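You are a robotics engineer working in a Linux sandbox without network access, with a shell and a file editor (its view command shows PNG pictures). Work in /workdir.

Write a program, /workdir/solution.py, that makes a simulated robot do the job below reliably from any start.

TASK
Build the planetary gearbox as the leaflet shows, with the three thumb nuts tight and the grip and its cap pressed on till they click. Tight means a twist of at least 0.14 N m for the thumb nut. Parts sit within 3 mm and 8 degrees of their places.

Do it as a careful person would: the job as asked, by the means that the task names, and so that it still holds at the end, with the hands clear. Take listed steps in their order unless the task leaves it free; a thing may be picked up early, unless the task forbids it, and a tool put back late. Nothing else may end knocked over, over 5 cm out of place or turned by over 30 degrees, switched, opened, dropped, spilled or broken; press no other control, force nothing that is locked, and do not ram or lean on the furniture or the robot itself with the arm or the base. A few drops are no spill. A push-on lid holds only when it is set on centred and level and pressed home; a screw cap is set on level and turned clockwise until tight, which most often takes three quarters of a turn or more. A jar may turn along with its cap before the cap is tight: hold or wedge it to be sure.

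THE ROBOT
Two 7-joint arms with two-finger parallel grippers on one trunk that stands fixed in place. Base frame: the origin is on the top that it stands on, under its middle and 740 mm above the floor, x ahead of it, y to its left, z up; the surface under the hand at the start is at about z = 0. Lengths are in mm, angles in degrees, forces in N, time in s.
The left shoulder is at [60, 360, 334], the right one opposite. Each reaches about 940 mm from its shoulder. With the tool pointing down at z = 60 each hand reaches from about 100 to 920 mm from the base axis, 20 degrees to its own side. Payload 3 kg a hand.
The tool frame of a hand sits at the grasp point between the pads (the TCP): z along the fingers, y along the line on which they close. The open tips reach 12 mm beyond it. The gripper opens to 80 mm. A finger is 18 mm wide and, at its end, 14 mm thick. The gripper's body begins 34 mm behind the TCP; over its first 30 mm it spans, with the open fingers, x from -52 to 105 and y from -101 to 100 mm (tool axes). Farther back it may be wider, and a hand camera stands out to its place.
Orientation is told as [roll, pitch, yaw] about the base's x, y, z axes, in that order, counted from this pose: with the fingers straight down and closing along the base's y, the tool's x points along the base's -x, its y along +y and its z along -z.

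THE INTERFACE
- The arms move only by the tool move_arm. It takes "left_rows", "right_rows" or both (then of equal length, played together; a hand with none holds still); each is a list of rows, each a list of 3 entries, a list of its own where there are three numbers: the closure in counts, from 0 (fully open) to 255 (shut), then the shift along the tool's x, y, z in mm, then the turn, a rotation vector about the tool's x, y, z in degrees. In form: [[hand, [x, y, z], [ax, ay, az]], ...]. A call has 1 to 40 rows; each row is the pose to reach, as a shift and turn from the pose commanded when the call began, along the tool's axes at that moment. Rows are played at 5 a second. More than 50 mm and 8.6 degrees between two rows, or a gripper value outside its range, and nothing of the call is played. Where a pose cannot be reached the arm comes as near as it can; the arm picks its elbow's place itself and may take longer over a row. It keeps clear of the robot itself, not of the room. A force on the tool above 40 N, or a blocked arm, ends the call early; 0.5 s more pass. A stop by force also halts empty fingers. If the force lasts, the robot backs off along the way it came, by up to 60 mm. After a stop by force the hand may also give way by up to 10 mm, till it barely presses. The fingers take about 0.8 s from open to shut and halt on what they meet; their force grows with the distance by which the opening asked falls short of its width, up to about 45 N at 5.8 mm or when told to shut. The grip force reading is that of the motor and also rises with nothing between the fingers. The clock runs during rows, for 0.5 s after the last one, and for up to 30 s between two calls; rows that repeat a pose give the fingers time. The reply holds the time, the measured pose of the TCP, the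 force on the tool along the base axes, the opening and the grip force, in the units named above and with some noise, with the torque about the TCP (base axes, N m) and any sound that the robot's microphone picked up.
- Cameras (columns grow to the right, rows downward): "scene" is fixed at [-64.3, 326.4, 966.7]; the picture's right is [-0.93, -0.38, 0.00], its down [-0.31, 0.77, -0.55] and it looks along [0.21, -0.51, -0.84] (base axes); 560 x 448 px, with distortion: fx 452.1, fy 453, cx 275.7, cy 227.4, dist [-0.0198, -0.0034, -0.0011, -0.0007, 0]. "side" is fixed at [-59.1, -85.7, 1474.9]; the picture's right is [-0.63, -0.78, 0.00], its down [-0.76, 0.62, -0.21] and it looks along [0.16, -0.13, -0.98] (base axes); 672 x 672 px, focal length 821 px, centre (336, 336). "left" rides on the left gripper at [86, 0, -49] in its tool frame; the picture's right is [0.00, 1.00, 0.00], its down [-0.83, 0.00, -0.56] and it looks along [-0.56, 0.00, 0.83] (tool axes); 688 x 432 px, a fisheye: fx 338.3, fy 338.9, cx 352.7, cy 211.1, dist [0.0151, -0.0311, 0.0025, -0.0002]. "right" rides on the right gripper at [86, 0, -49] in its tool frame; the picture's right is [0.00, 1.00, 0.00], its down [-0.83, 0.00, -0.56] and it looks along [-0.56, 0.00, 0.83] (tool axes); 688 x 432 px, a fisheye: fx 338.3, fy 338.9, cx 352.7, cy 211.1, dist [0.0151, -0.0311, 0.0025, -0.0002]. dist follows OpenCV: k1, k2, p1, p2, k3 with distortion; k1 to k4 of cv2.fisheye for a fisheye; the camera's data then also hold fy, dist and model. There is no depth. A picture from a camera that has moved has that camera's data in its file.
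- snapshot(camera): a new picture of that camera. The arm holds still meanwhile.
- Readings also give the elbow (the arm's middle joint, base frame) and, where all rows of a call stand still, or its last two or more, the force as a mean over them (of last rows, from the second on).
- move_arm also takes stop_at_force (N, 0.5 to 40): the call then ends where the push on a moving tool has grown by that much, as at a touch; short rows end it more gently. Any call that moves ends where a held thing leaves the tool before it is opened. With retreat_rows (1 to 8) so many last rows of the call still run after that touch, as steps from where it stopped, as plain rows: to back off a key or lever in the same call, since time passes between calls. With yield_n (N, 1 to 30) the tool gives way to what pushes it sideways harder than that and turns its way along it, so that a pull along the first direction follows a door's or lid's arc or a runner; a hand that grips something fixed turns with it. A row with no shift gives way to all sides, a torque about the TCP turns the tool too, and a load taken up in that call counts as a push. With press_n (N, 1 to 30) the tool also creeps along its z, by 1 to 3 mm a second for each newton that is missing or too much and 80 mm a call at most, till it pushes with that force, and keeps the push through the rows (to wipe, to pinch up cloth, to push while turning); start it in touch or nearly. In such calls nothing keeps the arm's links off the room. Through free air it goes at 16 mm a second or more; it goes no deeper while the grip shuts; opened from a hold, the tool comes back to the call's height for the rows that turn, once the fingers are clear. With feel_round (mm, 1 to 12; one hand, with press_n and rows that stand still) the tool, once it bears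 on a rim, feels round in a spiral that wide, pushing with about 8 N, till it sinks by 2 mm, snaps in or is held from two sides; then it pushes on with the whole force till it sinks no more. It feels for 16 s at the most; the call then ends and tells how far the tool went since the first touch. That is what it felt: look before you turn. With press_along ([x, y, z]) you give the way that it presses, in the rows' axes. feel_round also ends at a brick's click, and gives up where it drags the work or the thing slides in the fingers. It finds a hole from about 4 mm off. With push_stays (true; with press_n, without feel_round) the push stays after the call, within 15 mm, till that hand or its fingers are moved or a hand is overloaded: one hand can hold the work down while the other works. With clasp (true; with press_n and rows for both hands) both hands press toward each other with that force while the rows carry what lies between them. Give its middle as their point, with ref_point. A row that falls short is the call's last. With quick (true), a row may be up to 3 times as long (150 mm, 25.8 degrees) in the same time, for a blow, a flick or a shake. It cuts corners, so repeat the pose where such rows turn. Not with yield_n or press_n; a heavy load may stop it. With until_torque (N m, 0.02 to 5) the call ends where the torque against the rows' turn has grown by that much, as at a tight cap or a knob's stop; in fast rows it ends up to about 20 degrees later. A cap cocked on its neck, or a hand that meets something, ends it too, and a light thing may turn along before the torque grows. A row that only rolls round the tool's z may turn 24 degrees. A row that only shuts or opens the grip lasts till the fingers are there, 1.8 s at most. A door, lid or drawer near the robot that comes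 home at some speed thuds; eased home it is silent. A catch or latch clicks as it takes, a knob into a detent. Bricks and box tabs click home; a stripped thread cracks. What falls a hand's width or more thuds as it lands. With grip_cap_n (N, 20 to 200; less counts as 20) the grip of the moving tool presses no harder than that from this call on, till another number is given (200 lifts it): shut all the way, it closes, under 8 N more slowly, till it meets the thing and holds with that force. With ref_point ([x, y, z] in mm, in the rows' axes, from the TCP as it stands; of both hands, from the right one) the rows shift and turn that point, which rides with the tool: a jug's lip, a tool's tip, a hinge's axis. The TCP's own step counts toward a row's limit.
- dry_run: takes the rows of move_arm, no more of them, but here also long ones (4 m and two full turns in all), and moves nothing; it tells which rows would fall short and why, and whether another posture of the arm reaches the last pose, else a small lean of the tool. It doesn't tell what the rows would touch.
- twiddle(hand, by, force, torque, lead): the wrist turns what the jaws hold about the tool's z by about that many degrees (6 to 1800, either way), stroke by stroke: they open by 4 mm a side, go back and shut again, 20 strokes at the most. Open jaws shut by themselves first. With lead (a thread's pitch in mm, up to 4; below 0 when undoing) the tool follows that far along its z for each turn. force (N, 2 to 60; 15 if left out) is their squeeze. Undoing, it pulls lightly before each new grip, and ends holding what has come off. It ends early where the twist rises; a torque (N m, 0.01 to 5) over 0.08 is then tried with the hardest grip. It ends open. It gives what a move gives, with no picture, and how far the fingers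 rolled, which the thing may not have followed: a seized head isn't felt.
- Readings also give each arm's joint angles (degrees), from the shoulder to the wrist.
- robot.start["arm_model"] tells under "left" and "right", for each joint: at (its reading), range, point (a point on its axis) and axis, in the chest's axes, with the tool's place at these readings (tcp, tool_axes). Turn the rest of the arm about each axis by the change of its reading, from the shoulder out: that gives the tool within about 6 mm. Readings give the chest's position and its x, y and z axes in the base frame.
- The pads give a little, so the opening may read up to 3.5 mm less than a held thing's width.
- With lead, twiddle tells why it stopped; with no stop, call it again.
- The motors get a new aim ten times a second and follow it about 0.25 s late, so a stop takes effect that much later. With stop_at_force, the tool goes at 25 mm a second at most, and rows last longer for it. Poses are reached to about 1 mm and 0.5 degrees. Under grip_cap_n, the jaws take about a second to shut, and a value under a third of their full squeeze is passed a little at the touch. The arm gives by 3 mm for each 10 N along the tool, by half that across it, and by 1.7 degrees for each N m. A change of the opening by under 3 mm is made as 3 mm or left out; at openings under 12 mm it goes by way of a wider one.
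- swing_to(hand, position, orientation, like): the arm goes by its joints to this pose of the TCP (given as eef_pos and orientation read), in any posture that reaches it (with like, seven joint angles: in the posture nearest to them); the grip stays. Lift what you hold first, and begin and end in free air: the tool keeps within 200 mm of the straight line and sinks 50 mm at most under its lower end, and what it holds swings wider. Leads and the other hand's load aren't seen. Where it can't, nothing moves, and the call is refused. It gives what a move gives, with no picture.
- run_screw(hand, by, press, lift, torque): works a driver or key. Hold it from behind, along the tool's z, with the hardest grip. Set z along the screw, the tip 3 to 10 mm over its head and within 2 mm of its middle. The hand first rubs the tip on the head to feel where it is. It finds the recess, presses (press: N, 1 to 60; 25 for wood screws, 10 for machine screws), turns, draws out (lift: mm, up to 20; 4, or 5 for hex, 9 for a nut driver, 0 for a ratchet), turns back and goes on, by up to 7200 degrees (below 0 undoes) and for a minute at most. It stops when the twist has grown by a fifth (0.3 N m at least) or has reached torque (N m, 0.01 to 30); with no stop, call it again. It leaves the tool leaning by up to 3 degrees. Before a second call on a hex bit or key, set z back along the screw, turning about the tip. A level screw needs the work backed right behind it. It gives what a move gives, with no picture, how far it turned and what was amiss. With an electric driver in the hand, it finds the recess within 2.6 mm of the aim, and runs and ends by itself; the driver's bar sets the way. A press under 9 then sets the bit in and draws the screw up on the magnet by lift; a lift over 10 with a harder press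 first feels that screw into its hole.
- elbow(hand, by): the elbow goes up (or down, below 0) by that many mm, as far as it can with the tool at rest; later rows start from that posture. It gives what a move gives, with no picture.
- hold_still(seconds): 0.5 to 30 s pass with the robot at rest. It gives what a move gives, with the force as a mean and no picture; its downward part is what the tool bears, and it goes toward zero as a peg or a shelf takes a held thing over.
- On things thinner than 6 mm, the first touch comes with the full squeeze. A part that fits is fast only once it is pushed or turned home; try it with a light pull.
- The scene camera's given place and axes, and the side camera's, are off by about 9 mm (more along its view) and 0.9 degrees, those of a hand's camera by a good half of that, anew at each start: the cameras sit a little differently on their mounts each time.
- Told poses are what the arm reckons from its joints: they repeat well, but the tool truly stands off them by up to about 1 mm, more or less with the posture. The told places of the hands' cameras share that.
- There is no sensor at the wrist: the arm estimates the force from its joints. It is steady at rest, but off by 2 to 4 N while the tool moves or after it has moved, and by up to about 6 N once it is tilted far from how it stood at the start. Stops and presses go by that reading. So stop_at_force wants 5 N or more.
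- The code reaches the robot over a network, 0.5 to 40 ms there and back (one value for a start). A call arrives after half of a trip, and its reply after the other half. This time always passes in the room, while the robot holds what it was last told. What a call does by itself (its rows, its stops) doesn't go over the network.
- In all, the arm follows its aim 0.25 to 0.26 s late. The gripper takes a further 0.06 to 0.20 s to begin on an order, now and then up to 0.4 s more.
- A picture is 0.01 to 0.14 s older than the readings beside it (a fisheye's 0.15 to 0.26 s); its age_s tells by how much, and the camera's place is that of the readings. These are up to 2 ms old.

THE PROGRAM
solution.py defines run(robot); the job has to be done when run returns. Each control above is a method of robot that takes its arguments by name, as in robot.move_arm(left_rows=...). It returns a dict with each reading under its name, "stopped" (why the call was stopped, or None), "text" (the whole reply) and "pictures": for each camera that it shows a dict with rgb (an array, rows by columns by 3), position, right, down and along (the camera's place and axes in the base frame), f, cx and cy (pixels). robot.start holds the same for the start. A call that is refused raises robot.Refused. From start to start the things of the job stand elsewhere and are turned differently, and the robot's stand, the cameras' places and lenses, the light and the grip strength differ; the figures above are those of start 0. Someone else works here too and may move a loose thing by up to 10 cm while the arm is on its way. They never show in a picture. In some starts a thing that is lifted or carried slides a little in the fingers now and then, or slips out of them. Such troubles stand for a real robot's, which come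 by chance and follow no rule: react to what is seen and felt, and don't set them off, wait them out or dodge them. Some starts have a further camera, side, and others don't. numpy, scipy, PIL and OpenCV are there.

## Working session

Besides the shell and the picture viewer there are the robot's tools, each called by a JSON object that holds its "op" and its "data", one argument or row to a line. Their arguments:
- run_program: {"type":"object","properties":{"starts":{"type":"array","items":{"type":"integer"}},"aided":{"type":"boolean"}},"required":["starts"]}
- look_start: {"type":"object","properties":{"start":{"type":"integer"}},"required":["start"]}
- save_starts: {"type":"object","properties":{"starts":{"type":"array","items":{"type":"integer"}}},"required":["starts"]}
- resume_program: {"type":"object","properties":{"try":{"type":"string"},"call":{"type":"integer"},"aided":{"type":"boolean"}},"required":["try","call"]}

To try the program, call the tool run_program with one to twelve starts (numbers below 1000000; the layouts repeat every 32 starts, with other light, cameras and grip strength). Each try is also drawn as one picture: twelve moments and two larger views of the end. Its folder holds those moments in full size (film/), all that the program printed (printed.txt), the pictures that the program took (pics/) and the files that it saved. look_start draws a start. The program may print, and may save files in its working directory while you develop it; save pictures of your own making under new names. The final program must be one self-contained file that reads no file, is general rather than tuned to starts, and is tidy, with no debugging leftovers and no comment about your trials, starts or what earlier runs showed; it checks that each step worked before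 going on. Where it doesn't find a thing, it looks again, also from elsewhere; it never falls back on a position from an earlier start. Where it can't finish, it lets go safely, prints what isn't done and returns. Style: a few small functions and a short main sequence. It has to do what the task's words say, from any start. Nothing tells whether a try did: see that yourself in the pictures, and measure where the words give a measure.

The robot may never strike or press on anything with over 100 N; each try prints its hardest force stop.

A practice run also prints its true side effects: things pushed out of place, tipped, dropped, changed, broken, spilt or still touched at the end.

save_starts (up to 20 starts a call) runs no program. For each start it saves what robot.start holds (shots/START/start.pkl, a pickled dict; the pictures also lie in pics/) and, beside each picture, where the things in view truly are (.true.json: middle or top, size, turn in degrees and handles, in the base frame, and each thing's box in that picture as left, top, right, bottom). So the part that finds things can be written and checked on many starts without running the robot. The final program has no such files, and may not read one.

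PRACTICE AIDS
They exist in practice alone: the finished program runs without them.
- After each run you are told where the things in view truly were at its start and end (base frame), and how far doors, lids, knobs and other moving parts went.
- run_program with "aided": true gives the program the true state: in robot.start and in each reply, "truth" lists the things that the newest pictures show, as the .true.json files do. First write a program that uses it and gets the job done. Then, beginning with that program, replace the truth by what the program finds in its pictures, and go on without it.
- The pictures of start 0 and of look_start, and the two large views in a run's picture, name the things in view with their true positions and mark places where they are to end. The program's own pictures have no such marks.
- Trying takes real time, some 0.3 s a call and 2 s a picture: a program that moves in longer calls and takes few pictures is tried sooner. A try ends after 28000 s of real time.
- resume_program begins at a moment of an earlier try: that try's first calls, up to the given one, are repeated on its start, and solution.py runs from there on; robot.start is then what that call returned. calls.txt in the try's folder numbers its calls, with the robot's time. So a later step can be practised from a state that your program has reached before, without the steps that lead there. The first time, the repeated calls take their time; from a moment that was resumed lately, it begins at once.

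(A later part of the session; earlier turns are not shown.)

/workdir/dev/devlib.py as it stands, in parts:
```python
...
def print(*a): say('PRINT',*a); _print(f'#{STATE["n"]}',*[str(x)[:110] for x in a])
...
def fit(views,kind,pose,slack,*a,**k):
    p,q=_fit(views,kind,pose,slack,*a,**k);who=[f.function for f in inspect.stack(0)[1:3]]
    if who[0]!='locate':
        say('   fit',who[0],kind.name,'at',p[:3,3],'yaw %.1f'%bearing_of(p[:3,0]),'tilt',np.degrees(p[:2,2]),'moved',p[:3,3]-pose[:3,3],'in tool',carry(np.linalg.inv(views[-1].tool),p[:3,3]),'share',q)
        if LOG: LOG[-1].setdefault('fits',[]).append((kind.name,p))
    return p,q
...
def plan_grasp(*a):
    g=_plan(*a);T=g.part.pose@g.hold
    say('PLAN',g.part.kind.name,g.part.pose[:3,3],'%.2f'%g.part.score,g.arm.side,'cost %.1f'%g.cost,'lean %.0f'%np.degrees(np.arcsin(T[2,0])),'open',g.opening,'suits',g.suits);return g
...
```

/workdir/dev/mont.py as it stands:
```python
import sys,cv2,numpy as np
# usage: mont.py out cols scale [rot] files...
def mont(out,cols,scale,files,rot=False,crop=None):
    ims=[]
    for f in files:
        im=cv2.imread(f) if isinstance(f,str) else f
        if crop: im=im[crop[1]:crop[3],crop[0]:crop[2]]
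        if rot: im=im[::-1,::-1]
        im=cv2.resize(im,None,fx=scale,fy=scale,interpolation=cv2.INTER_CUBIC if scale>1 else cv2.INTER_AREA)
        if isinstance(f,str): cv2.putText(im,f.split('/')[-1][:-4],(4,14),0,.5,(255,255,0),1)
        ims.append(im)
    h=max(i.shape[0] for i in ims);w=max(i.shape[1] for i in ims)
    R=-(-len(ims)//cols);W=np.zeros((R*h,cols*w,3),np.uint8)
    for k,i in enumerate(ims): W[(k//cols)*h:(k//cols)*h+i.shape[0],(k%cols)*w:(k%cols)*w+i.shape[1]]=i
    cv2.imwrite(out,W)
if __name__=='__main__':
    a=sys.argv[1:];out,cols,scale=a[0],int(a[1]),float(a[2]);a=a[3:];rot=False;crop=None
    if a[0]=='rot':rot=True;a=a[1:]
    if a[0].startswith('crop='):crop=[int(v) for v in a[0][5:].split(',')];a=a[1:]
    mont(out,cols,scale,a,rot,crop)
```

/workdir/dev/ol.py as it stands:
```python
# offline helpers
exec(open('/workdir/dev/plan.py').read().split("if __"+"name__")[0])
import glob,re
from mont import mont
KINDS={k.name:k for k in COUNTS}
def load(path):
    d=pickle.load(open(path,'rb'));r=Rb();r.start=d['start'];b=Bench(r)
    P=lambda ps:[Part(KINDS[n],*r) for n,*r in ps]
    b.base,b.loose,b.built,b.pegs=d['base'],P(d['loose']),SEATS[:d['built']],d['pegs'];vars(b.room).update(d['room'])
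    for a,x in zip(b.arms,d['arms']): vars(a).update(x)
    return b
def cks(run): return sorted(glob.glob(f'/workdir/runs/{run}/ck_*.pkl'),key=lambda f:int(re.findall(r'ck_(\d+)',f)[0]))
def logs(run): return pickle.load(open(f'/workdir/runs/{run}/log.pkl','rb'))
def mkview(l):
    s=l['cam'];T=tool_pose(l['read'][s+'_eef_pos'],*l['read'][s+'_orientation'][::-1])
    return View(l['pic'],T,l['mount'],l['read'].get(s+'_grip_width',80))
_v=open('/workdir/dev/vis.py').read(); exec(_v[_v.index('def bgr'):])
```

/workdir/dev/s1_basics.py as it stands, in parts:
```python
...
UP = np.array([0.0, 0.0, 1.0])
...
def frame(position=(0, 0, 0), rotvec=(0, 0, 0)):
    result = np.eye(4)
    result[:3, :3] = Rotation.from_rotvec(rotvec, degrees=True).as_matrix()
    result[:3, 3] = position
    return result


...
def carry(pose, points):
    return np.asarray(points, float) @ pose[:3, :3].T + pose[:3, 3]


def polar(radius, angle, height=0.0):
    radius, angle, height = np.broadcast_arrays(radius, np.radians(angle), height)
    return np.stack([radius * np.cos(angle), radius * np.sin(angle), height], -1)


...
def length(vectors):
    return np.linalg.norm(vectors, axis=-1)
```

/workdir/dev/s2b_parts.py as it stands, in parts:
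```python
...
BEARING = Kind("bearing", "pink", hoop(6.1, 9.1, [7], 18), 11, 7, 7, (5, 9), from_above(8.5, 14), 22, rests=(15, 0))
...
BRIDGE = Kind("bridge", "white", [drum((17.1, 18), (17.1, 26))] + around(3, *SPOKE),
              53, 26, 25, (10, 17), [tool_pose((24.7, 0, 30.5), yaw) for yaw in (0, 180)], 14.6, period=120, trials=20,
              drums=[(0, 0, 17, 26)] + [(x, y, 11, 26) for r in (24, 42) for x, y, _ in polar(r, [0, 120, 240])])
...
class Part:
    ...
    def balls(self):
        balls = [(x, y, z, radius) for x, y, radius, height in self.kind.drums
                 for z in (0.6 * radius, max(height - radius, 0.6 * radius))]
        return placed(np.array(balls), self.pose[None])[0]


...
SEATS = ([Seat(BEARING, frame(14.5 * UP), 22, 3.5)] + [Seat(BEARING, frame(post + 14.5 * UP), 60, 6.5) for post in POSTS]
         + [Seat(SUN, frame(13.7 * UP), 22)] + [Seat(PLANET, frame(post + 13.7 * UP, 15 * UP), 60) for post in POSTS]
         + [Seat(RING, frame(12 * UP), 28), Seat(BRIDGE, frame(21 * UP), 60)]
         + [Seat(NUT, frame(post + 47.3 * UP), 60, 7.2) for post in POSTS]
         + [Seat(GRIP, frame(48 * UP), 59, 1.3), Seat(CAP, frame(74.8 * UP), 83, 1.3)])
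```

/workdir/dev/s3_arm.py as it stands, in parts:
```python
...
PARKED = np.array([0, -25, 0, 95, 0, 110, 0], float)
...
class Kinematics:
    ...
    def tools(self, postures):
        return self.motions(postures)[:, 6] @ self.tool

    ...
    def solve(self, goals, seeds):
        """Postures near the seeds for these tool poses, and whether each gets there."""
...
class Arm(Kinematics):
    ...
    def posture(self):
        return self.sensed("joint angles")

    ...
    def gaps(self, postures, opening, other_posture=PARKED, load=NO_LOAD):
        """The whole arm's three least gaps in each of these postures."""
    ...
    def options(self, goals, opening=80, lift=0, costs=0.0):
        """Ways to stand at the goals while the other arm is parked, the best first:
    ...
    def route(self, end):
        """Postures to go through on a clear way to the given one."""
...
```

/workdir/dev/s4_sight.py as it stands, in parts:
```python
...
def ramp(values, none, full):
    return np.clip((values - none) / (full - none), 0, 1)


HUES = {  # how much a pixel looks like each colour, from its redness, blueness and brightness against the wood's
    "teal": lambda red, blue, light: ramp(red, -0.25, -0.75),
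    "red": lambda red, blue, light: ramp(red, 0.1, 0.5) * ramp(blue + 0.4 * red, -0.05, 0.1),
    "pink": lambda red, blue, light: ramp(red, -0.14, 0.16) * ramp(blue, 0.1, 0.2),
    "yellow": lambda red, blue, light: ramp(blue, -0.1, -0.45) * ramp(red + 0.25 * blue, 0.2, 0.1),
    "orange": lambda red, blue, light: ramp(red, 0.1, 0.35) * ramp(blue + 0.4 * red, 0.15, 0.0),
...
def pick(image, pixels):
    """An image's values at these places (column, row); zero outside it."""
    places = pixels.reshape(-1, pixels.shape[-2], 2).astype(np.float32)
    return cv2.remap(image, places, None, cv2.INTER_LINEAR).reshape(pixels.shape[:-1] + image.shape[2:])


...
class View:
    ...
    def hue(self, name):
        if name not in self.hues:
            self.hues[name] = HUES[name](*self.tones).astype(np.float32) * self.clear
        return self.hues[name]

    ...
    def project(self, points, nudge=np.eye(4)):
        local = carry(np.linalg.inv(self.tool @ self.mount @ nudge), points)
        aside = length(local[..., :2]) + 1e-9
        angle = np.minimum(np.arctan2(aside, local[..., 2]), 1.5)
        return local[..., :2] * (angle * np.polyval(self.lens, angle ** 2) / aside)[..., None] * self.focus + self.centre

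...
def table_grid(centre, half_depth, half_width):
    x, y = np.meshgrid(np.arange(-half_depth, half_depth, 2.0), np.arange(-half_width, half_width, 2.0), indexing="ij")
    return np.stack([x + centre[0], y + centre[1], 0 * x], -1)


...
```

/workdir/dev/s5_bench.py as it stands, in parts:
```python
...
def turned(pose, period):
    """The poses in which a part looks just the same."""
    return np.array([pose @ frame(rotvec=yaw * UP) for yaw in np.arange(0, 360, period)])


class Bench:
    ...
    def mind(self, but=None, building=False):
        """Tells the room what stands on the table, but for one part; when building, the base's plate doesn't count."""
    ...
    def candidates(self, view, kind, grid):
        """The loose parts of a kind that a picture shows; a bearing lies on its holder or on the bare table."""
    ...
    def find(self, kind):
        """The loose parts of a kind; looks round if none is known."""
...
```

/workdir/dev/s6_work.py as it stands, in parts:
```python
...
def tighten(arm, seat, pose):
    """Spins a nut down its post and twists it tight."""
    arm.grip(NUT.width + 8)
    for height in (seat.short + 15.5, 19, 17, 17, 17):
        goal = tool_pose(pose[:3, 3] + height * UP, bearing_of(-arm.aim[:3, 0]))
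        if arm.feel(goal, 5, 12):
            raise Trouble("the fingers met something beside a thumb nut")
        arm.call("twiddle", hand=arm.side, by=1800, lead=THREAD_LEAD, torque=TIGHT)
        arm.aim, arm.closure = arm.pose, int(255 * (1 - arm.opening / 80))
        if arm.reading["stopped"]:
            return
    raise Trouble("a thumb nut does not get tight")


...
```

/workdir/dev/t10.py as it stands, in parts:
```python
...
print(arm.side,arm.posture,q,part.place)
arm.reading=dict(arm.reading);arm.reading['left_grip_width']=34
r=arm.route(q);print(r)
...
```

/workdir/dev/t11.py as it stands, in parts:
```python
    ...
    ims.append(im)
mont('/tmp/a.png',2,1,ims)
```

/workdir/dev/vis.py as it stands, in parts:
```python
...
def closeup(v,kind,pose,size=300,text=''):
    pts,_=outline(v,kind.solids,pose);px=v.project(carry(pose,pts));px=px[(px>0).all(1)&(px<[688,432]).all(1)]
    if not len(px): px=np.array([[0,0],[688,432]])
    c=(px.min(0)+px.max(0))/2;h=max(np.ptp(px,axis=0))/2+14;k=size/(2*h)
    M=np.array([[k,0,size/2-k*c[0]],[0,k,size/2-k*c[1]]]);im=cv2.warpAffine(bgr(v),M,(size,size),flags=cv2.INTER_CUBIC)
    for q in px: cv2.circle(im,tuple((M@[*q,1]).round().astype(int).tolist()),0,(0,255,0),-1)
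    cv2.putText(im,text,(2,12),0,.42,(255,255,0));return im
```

View /workdir/runs/018_start127/film.png

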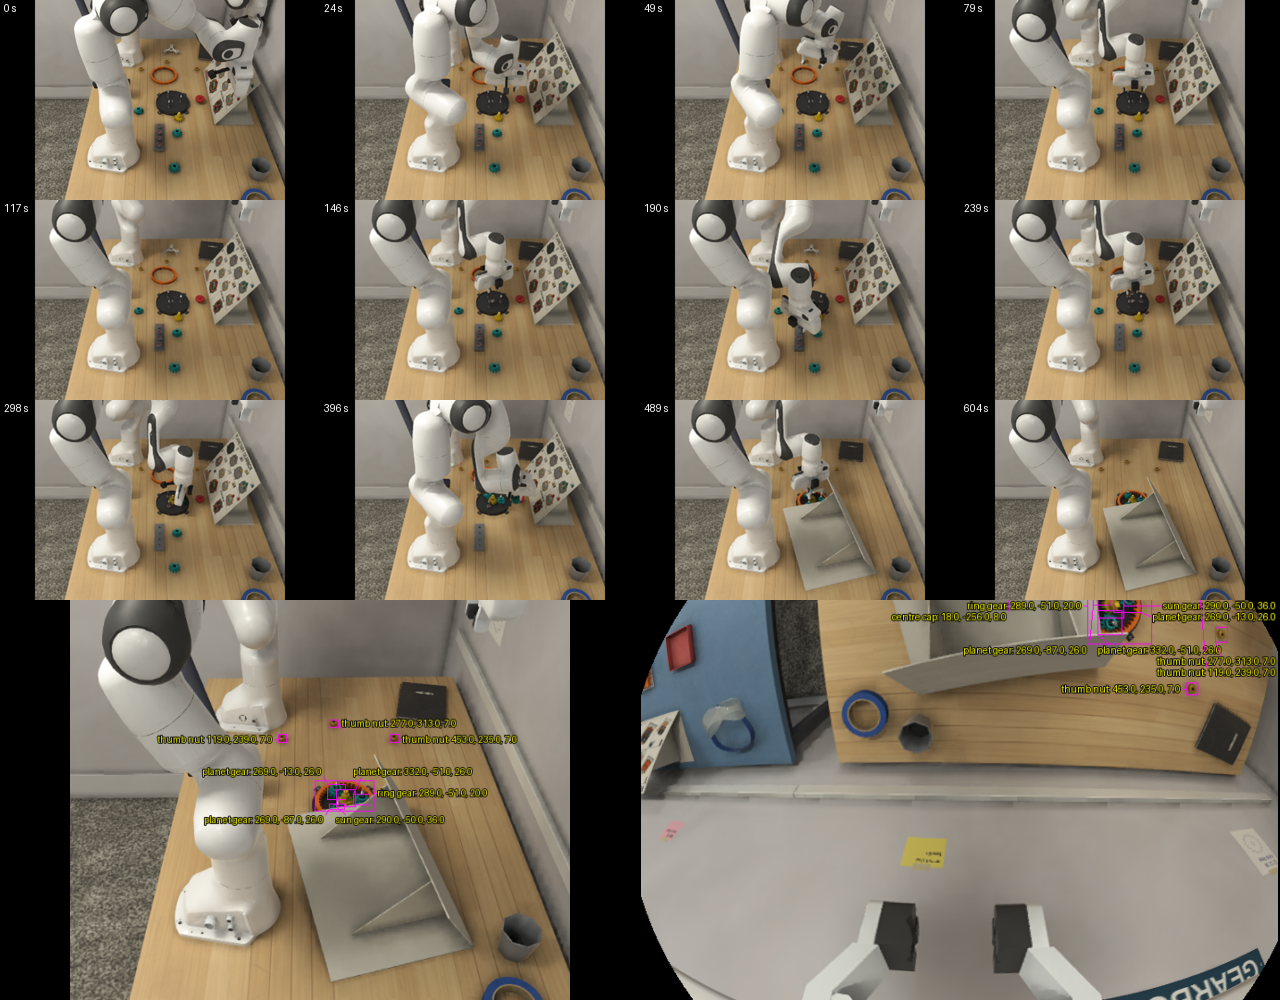

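```bash
cd /workdir/dev; grep -n "^leaflet" ../runs/018_start*/out.txt; python3 - <<'E'
exec(open('ol.py').read())
for l in logs('018_start127'):
    if 360<l['n']<435: print(l['n'],l['tag'],[(t['name'][:12],t['centre'],t['yaw'],t['tilt']) for t in l['truth'] if 'leaf' in t['name'] or 'grip' in t['name']])
E
awk '/CHECKPOINT.*seat 8 /,/^#41[0-9] /' ../runs/018_start127/out.txt | grep "swing" | cut -c1-200; grep -n "^ *42[5-9]\|^ *41[0-4]" ../runs/018_start127/calls.txt | cut -c1-260
```

```text
../runs/018_start101/out.txt:69:leaflet [533.48 135.39   0.     0.     0.    -4.  ]
../runs/018_start103/out.txt:69:leaflet [538. 104.   0.   0.   0.   0.]
../runs/018_start115/out.txt:69:leaflet [539.47  30.34   0.     0.     0.     1.  ]
../runs/018_start119/out.txt:69:leaflet [528.14  -7.86   0.     0.     0.     1.  ]
../runs/018_start127/out.txt:69:leaflet [486.14   8.59   0.     0.     0.    -1.  ]
../runs/018_start96/out.txt:73:leaflet [544.43 -90.44   0.     0.     0.    -1.  ]
369 see_hold [('hand grip', [433.0, -39.0, 18.0], 89.0, 0), ('gearbox leaf', [582.0, 6.0, 133.0], -91.0, 0)]
378 look_at_seat [('hand grip', [433.0, -39.0, 18.0], 89.0, 0), ('gearbox leaf', [582.0, 6.0, 133.0], -91.0, 0)]
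383 approach [('hand grip', [433.0, -39.0, 18.0], 89.0, 0), ('gearbox leaf', [582.0, 6.0, 133.0], -91.0, 0)]
388 pick_up [('hand grip', [433.0, -39.0, 18.0], 89.0, 0), ('gearbox leaf', [582.0, 6.0, 133.0], -91.0, 0)]
391 pick_up [('hand grip', [433.0, -39.0, 18.0], 89.0, 0), ('gearbox leaf', [582.0, 6.0, 133.0], -91.0, 0)]
398 see_hold [('hand grip', [433.0, -39.0, 18.0], 89.0, 0), ('gearbox leaf', [582.0, 6.0, 133.0], -91.0, 0)]
407 look_at_seat [('hand grip', [433.0, -39.0, 18.0], 89.0, 0), ('gearbox leaf', [582.0, 6.0, 133.0], -91.0, 0)]
416 approach [('hand grip', [433.0, -39.0, 18.0], 89.0, 0)]
421 pick_up [('hand grip', [433.0, -39.0, 18.0], 89.0, 0)]
424 pick_up [('hand grip', [433.0, -39.0, 18.0], 89.0, 0)]
431 see_hold [('hand grip', [318.0, -173.0, 18.0], -75.0, 0)]
#380 r swing approach t415.3 [308.4, 141.5, 88.0] [-0.1, 0.1, 56.6] F [0.5, -0.5, 0.9] Mz -0.02 w 28.6 
#393 r swing insert t424.9 [315.4, 150.5, 129.1] [-0.1, 0.0, 56.1] F [-0.9, -1.9, -1.4] Mz -0.03 w 16.0 
#394 r swing insert t426.7 [349.1, -88.2, 120.2] [0.0, 0.1, 34.9] F [0.3, 0.0, -0.7] Mz 0.19 w 16.0 
#395 r swing insert t427.6 [329.0, -106.8, 94.2] [0.0, 0.1, 35.0] F [-0.8, -0.6, -0.5] Mz 0.13 w 16.0 
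#404 r swing look_at_seat t437.4 [290.1, -49.9, 105.1] [-0.1, 0.1, 60.1] F [-0.7, -0.2, -0.3] Mz 0.09 w 25.2 
#409 r swing approach t443.5 [496.4, -142.4, 363.2] [-0.8, 0.1, 29.8] F [-0.3, -1.0, 0.3] Mz 0.03 w 25.2 
#410 r swing approach t445.5 [421.0, -360.0, 656.2] [0.1, -0.1, 0.1] F [-1.0, -0.6, 0.7] Mz 0.21 w 25.2 
410:410 452.3 s hold_still
411:411 452.3 s snapshot
412:412 453.1 s dry_run
413:413 454.2 s move_arm
414:414 455.6 s move_arm
425:425 468.0 s hold_still
426:426 468.0 s snapshot
427:427 468.8 s move_arm
428:428 470.3 s move_arm
429:429 471.2 s move_arm
```

```bash
cd /workdir/dev; grep -c REFUSED ../runs/018_start*/out.txt; grep -h REFUSED ../runs/018_start127/out.txt | cut -c1-160; python3 - <<'E'
exec(open('ol.py').read())
b=load('/workdir/runs/018_start127/ck_407.pkl');L={l['n']:l for l in logs('018_start127')}
a=b.arms[1];b.arms[0].reading['right_joint angles']=PARKED
q0=np.array(L[416]['read']['left_joint angles']);q1=np.array(L[431]['read']['left_joint angles'])
Q=np.linspace(q0,q1,16);T=a.tools(Q);g=a.gaps(Q,14)
for q,t,x in zip(Q,T,g.T): print(q.round(),t[:3,3].round(),x.round())
E
```

```text
../runs/018_start101/out.txt:1
../runs/018_start103/out.txt:3
../runs/018_start115/out.txt:5
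../runs/018_start119/out.txt:0
../runs/018_start127/out.txt:5
../runs/018_start96/out.txt:0
#145 REFUSED swing_to it found no way there; nothing moved
#174 REFUSED swing_to it found no way there; nothing moved
#205 REFUSED swing_to it found no way there; nothing moved
#321 REFUSED swing_to it found no way there; nothing moved
#363 REFUSED swing_to it found no way there; nothing moved
[-54.  14.  51. 149. 152. -24. -15.] [328. 413. 100.] [130.  62. 101.]
[-46.  14.  47. 149. 142. -21. -14.] [355. 414.  96.] [120.  57. 111.]
[-39.  14.  44. 149. 132. -18. -13.] [386. 407.  95.] [112.  57. 128.]
[-31.  13.  41. 149. 122. -15. -12.] [416. 389.  95.] [105.  73. 128.]
[-24.  13.  38. 149. 112. -12. -11.] [444. 361.  98.] [ 94.  86. 127.]
[-16.  12.  34. 149. 101.  -9. -10.] [467. 324. 101.] [ 53.  95. 130.]
[ -9.  12.  31. 149.  91.  -5.  -9.] [482. 281. 105.] [ 24.  84. 135.]
[ -1.  12.  28. 149.  81.  -2.  -8.] [487. 233. 108.] [ 29.  79. 143.]
[  6.  11.  25. 149.  71.   1.  -7.] [483. 184. 111.] [ 37.  88. 151.]
[ 14.  11.  21. 149.  61.   4.  -6.] [469. 136. 113.] [ 51. 103. 157.]
[ 21.  11.  18. 148.  51.   7.  -5.] [446.  91. 114.] [ 67. 114. 165.]
[ 29.  10.  15. 148.  40.  10.  -4.] [417.  53. 114.] [ 88.  95. 175.]
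[ 36.  10.  12. 148.  30.  14.  -3.] [383.  22. 112.] [112.  78. 185.]
[ 44.   9.   8. 148.  20.  17.  -1.] [347.  -2. 110.] [129.  50. 196.]
[ 51.   9.   5. 148.  10.  20.  -0.] [311. -18. 108.] [151.  41. 207.]
[ 59.   9.   2. 148.  -0.  23.   1.] [277. -28. 106.] [175.  37. 178.]
```

```bash
cd /workdir/dev; python3 - <<'E'
exec(open('ol.py').read())
b=load('/workdir/runs/018_start127/ck_407.pkl');L={l['n']:l for l in logs('018_start127')}
a=b.arms[1];b.arms[0].reading['right_joint angles']=PARKED
b.mind()
q0=np.array(L[416]['read']['left_joint angles']);q1=np.array(L[431]['read']['left_joint angles']);ql=np.array(L[424]['read']['left_joint angles'])
G=plan_grasp(b,b.find(BRIDGE),SEATS[9]);print('planned hover',G.posture.round(),'real',q0)
b.mind();print([ (q.round(),a.tools(q)[0,:3,3].round()) for q in a.route(G.posture)])
b.loose.remove(G.part);a.held=Part(BRIDGE,np.linalg.inv(G.hold))
up,ok=a.solve(frame(70*UP)@a.tools(ql),[ql]);print('up',up.round())
a.reading['left_joint angles']=up[0];a.reading['left_grip_width']=14
b.mind(building=True)
o=a.options(turned(a.base@SEATS[9].release,120)@G.hold,22,SEATS[9].lift)[0];print(o,q1)
way=a.route(o[2]);print(np.round(way));p=up[0]
for w in way:
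    Q=np.linspace(p,w,7);p=w
    for q,t,x in zip(Q,a.tools(Q),a.gaps(Q,14,PARKED,a.held.balls()).T): print(q.round(),t[:3,3].round(),x.round())
E
```

```text
planned hover [-53.  14.  50. 149. 153. -24. -17.] real [-53.8  14.3  50.6 149.  152.2 -24.4 -15.1]
[(array([-53.,  14.,  50., 149., 153., -24., -17.]), array([329., 413., 101.]))]
up [[-58.  16.  55. 149. 148. -25. -11.]]
(np.float64(1.4181030633650646), np.int64(2), array([ 60.7,   8.9,  -0. , 147.8,  -0. ,  23.3,   0.6])) [ 58.8   8.7   1.8 148.2  -0.3  23.    0.6]
[[  0.  10.  24. 145.  67.   7.  -4.]
 [ 61.   9.  -0. 148.  -0.  23.   1.]]
[-58.  16.  55. 149. 148. -25. -11.] [329. 414. 100.] [129. 100. 102.]
[-48.  15.  50. 149. 135. -20.  -9.] [376. 417.  96.] [109. 116. 127.]
[-38.  14.  45. 148. 121. -14.  -8.] [425. 401.  98.] [ 93. 120. 128.]
[-29.  13.  40. 147. 108.  -9.  -7.] [469. 368. 105.] [ 84. 115. 132.]
[-19.  12.  35. 147.  94.  -3.  -6.] [503. 318. 115.] [ 52.  96. 141.]
[ -9.  11.  30. 146.  81.   2.  -5.] [521. 259. 125.] [  5.  94. 155.]
[  0.  10.  24. 145.  67.   7.  -4.] [521. 197. 134.] [-40. 104. 170.]
[  0.  10.  24. 145.  67.   7.  -4.] [521. 197. 134.] [-40. 104. 170.]
[ 10.  10.  20. 146.  56.  10.  -3.] [497. 139. 132.] [-17. 108. 175.]
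[ 20.  10.  16. 146.  45.  13.  -2.] [462.  87. 128.] [ 14. 111. 182.]
[ 30.   9.  12. 147.  34.  15.  -2.] [420.  43. 123.] [ 43.  74. 190.]
[ 41.   9.   8. 147.  22.  18.  -1.] [373.   9. 117.] [ 79.  57. 200.]
[ 51.   9.   4. 147.  11.  21.  -0.] [325. -14. 112.] [120.  19. 209.]
[ 61.   9.  -0. 148.  -0.  23.   1.] [278. -29. 106.] [162.  10. 179.]
```

```bash
cd /workdir/dev
for s in 119 101 115 103 127; do echo $s $(awk '/CHECKPOINT/{if(n)printf "%s:%d ",k,c;k=$5;c=0;n=1} /lower stop_at_force=30/{c+=.5}' ../runs/018_start$s/out.txt); done
grep -h "fit see_hold" ../runs/018_start*/out.txt | sed -E 's/.*see_hold (.*) at.*share \[(.*)\]/\1 \2/' | awk '{k=$1;v=$NF;if(NR%2==0)a[k]=a[k]" "v} END{for(k in a)print k,a[k]}'
grep -h "fit look_at_seat" ../runs/018_start{119,101,115}/out.txt | sed -E 's/.*look_at_seat (.*) at.*moved \[(.*)\] in.*share \[(.*)\]/\1 \2 \3/' | awk '{k=$1;a[k]=a[k]sprintf(" %.1f/%.1f/%.2f",sqrt($(NF-3)^2+$(NF-2)^2),$(NF-1),$NF)} END{for(k in a)print k,a[k]}'
python3 - <<'E'
exec(open('ol.py').read())
np.set_printoptions(precision=2)
R=[]
for run in sorted(glob.glob('/workdir/runs/018*')):
    for l in logs(run.split('/')[-1]):
        f=[f for f in l.get('fits',[]) if f[0]=='bearing']
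        if f and l['tag'] in('pick_up','see_hold'):
            v=mkview(l);row=[]
            for r in (7.6,10.1,5):
                px=v.project(carry(f[-1][1],polar(r,np.arange(0,360,10),7)));row+=[np.median(pick(t.astype('f'),px)) for t in v.tones]
            R.append(row)
R=np.array(R);print(len(R));print(np.percentile(R,[0,3,10,25,50,75,90,97,100],axis=0))
print(R[np.argsort(R[:,0])[:14:2]])
E
```

```text
119 bearing:0 bearing:0 bearing:0 bearing:0 sun:0 planet:0 planet:0 planet:0 ring:0 bridge:0 thumb:0 thumb:0 thumb:0 grip:0
101 bearing:0 bearing:3 bearing:0 bearing:2 sun:0 planet:0 planet:0 planet:0 ring:0 bridge:0 thumb:0 thumb:0 thumb:0 grip:0
115 bearing:0 bearing:12 bearing:0 bearing:0 sun:0 planet:0 planet:0 planet:0 ring:0 bridge:0 thumb:0 thumb:0 thumb:0 grip:0
103 bearing:0 bearing:0 bearing:0 bearing:0 sun:0 planet:0 planet:0 planet:0 ring:3 bridge:0
127 bearing:0 bearing:0 bearing:0 bearing:0 sun:0 planet:0 planet:0 planet:0 ring:0
cap  1. 1. 1.
ring  0.84 0.03 0.84 0.89 0.91
thumb  0.67 0.35 0.62 0.69 0.76 0.89 0.72 0.77 0.79 0.8 1. 0.77 0.79 0.77 0.58 0.84 0.64 1. 0.85 0.58 0.61 0.65
bearing  1. 1. 1. 1. 1. 0.99 1. 1. 0.99 0.99 0.18 0.99 1. 0.99 1. 1. 1. 0.94 1. 1. 1. 1. 1. 1.
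bridge  0.9 0.94 0.59 0.98 0.26 0.34 0.38 0.45 0.46 0.42 0.43 0.41 0.42 0.42 0.39 0.39
sun  1. 0.87 0.86 0.98 0.97 0.86
planet  1. 1. 0.85 1. 0.99 0.97 0.95 1. 0.99 1. 1. 0.99 0.92 0.99 0.99 0.99 1.
grip  0.52 0.65 0.83
cap  2.3/-1.3/0.72 2.2/-1.1/0.85 1.9/-1.0/0.80
ring  0.5/-0.1/0.73 0.9/-0.0/0.78 0.6/-0.2/0.76
thumb  1.7/-0.2/0.90 0.5/0.4/0.87 0.3/0.9/0.86 1.1/-0.2/0.85 0.5/-0.1/0.83 0.8/0.2/0.85 0.9/-0.1/0.90 2.3/0.1/0.82 0.8/0.3/0.84
bearing  0.5/-1.1/0.99 0.9/-1.2/0.83 0.7/-0.8/0.83 1.0/-1.3/0.83 0.2/-0.8/0.98 0.4/-0.8/0.85 0.1/-0.7/0.82 0.2/-0.7/0.83 0.5/-1.0/0.99 0.0/0.0/0.00 0.0/0.0/0.00 0.0/0.0/0.00 0.1/-0.8/0.82 0.6/-0.6/0.82 0.4/-0.2/0.80
bridge  0.6/0.4/0.82 0.4/-0.3/0.84 0.2/-0.2/0.80
sun  0.8/1.7/0.87 0.5/1.0/0.85 0.6/0.9/0.91
planet  1.3/2.6/0.75 1.1/2.0/0.86 0.6/1.5/0.80 0.6/1.8/0.78 1.4/1.4/0.87 1.2/1.1/0.93 0.4/0.9/0.81 1.3/1.4/0.90 0.4/0.9/0.78
grip  0.3/1.0/0.98 0.5/-0.1/0.98 0.5/-0.1/0.99
77
[[-0.1   0.22  0.14 -0.18  0.24  0.43 -0.18  0.26  0.48]
 [-0.07  0.25  0.14 -0.17  0.25  0.48 -0.18  0.26  0.5 ]
 [-0.05  0.26  0.18 -0.17  0.26  0.53 -0.17  0.27  0.57]
 [ 0.17  0.27  0.22 -0.16  0.27  0.63 -0.16  0.28  0.68]
 [ 0.27  0.28  0.27 -0.15  0.28  0.76 -0.16  0.28  0.79]
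 [ 0.36  0.29  0.4  -0.15  0.29  1.03 -0.15  0.29  1.11]
 [ 0.48  0.29  0.77 -0.14  0.29  1.74 -0.14  0.3   1.9 ]
 [ 0.61  0.29  1.02 -0.13  0.3   1.88 -0.14  0.3   2.03]
 [ 0.86  0.31  1.05 -0.13  0.31  1.9  -0.14  0.32  2.05]]
[[-0.1   0.28  0.97 -0.16  0.27  1.72 -0.17  0.27  1.92]
 [-0.07  0.28  0.52 -0.14  0.26  0.73 -0.18  0.27  0.62]
 [-0.07  0.28  1.01 -0.15  0.25  1.88 -0.17  0.27  2.04]
 [-0.07  0.28  1.02 -0.16  0.25  1.9  -0.17  0.27  2.04]
 [-0.04  0.28  0.75 -0.18  0.31  1.77 -0.18  0.31  1.89]
 [ 0.08  0.29  0.35 -0.17  0.29  0.97 -0.17  0.29  1.07]
 [ 0.13  0.29  0.39 -0.16  0.28  0.88 -0.16  0.29  1.02]]
```

```bash
cd /workdir/dev; python3 - <<'E'
exec(open('ol.py').read())
ims=[]
for run in ('018_start119','018_start101','018_start115'):
    for l in logs(run):
        f=[f for f in l.get('fits',[]) if f[0] in KINDS]
        if f and l['tag']=='see_hold' and (f[-1][0]=='grip' or f[-1][0]=='thumb nut' and len(ims)%2==0):
            v=mkview(l);k=KINDS[f[-1][0]];ims.append(closeup(v,k,f[-1][1],240,str(l['n'])))
            v.rgb=np.repeat(v.hue(k.hue)[...,None]*255+4,3,2);ims[-1]=np.vstack([ims[-1],closeup(v,k,f[-1][1],240)])
mont('/tmp/a.png',6,1,ims)
old=HUES['pink']
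new=lambda red,blue,light: np.maximum(ramp(red,-0.14,0.16),ramp((red+0.15)*light,0.015,0.06)*ramp(light,1.5,1.2))*ramp(blue,0.1,0.2)
for name,fn in (('old',old),('new',new)):
    HUES['pink']=fn;S=[];F=[];false=0
    for run in sorted(glob.glob('/workdir/runs/018*')):
        b=load(cks(run.split('/')[-1])[0])
        for l in logs(run.split('/')[-1]):
            f=[f for f in l.get('fits',[]) if f[0]=='bearing']
            if f and l['tag'] in('pick_up','see_hold'):
                v=mkview(l);S.append(fit([v],BEARING,f[-1][1],[1,1,0,0,0,0])[1][0])
            if l['tag']=='outlook':
                v=mkview(l)
                for p in b.candidates(v,BEARING,table_grid((300,b.base[1,3]),380,660)):
                    if min(length(p.place-q) for q in b.pegs)<8: F.append(p.score)
                    else: false+=1
    print(name,np.round(100*np.percentile(S,[0,3,10,25,50])),len(F),np.round(100*np.percentile(F,[0,10,50])),false)
E
```

```text
old [  8.  26.  59.  99. 100.] 71 [62. 65. 77.] 4
new [22. 91. 97. 98. 99.] 92 [62. 66. 77.] 6
```

View /tmp/a.png

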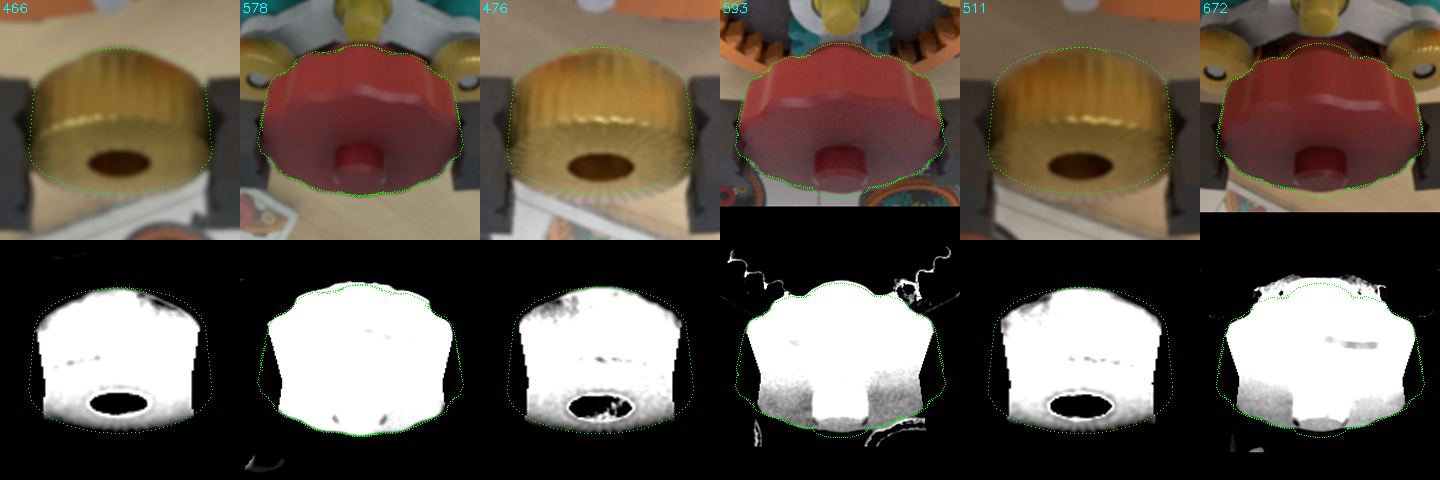

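```bash
cd /workdir/dev; wc -l s*.py devlib.py
```

```text
   69 s1_basics.py
   73 s2_room.py
  117 s2b_parts.py
  304 s3_arm.py
  227 s4_sight.py
  175 s5_bench.py
  295 s6_work.py
   15 sh.py
   40 shapefit.py
   86 devlib.py
 1401 total
```

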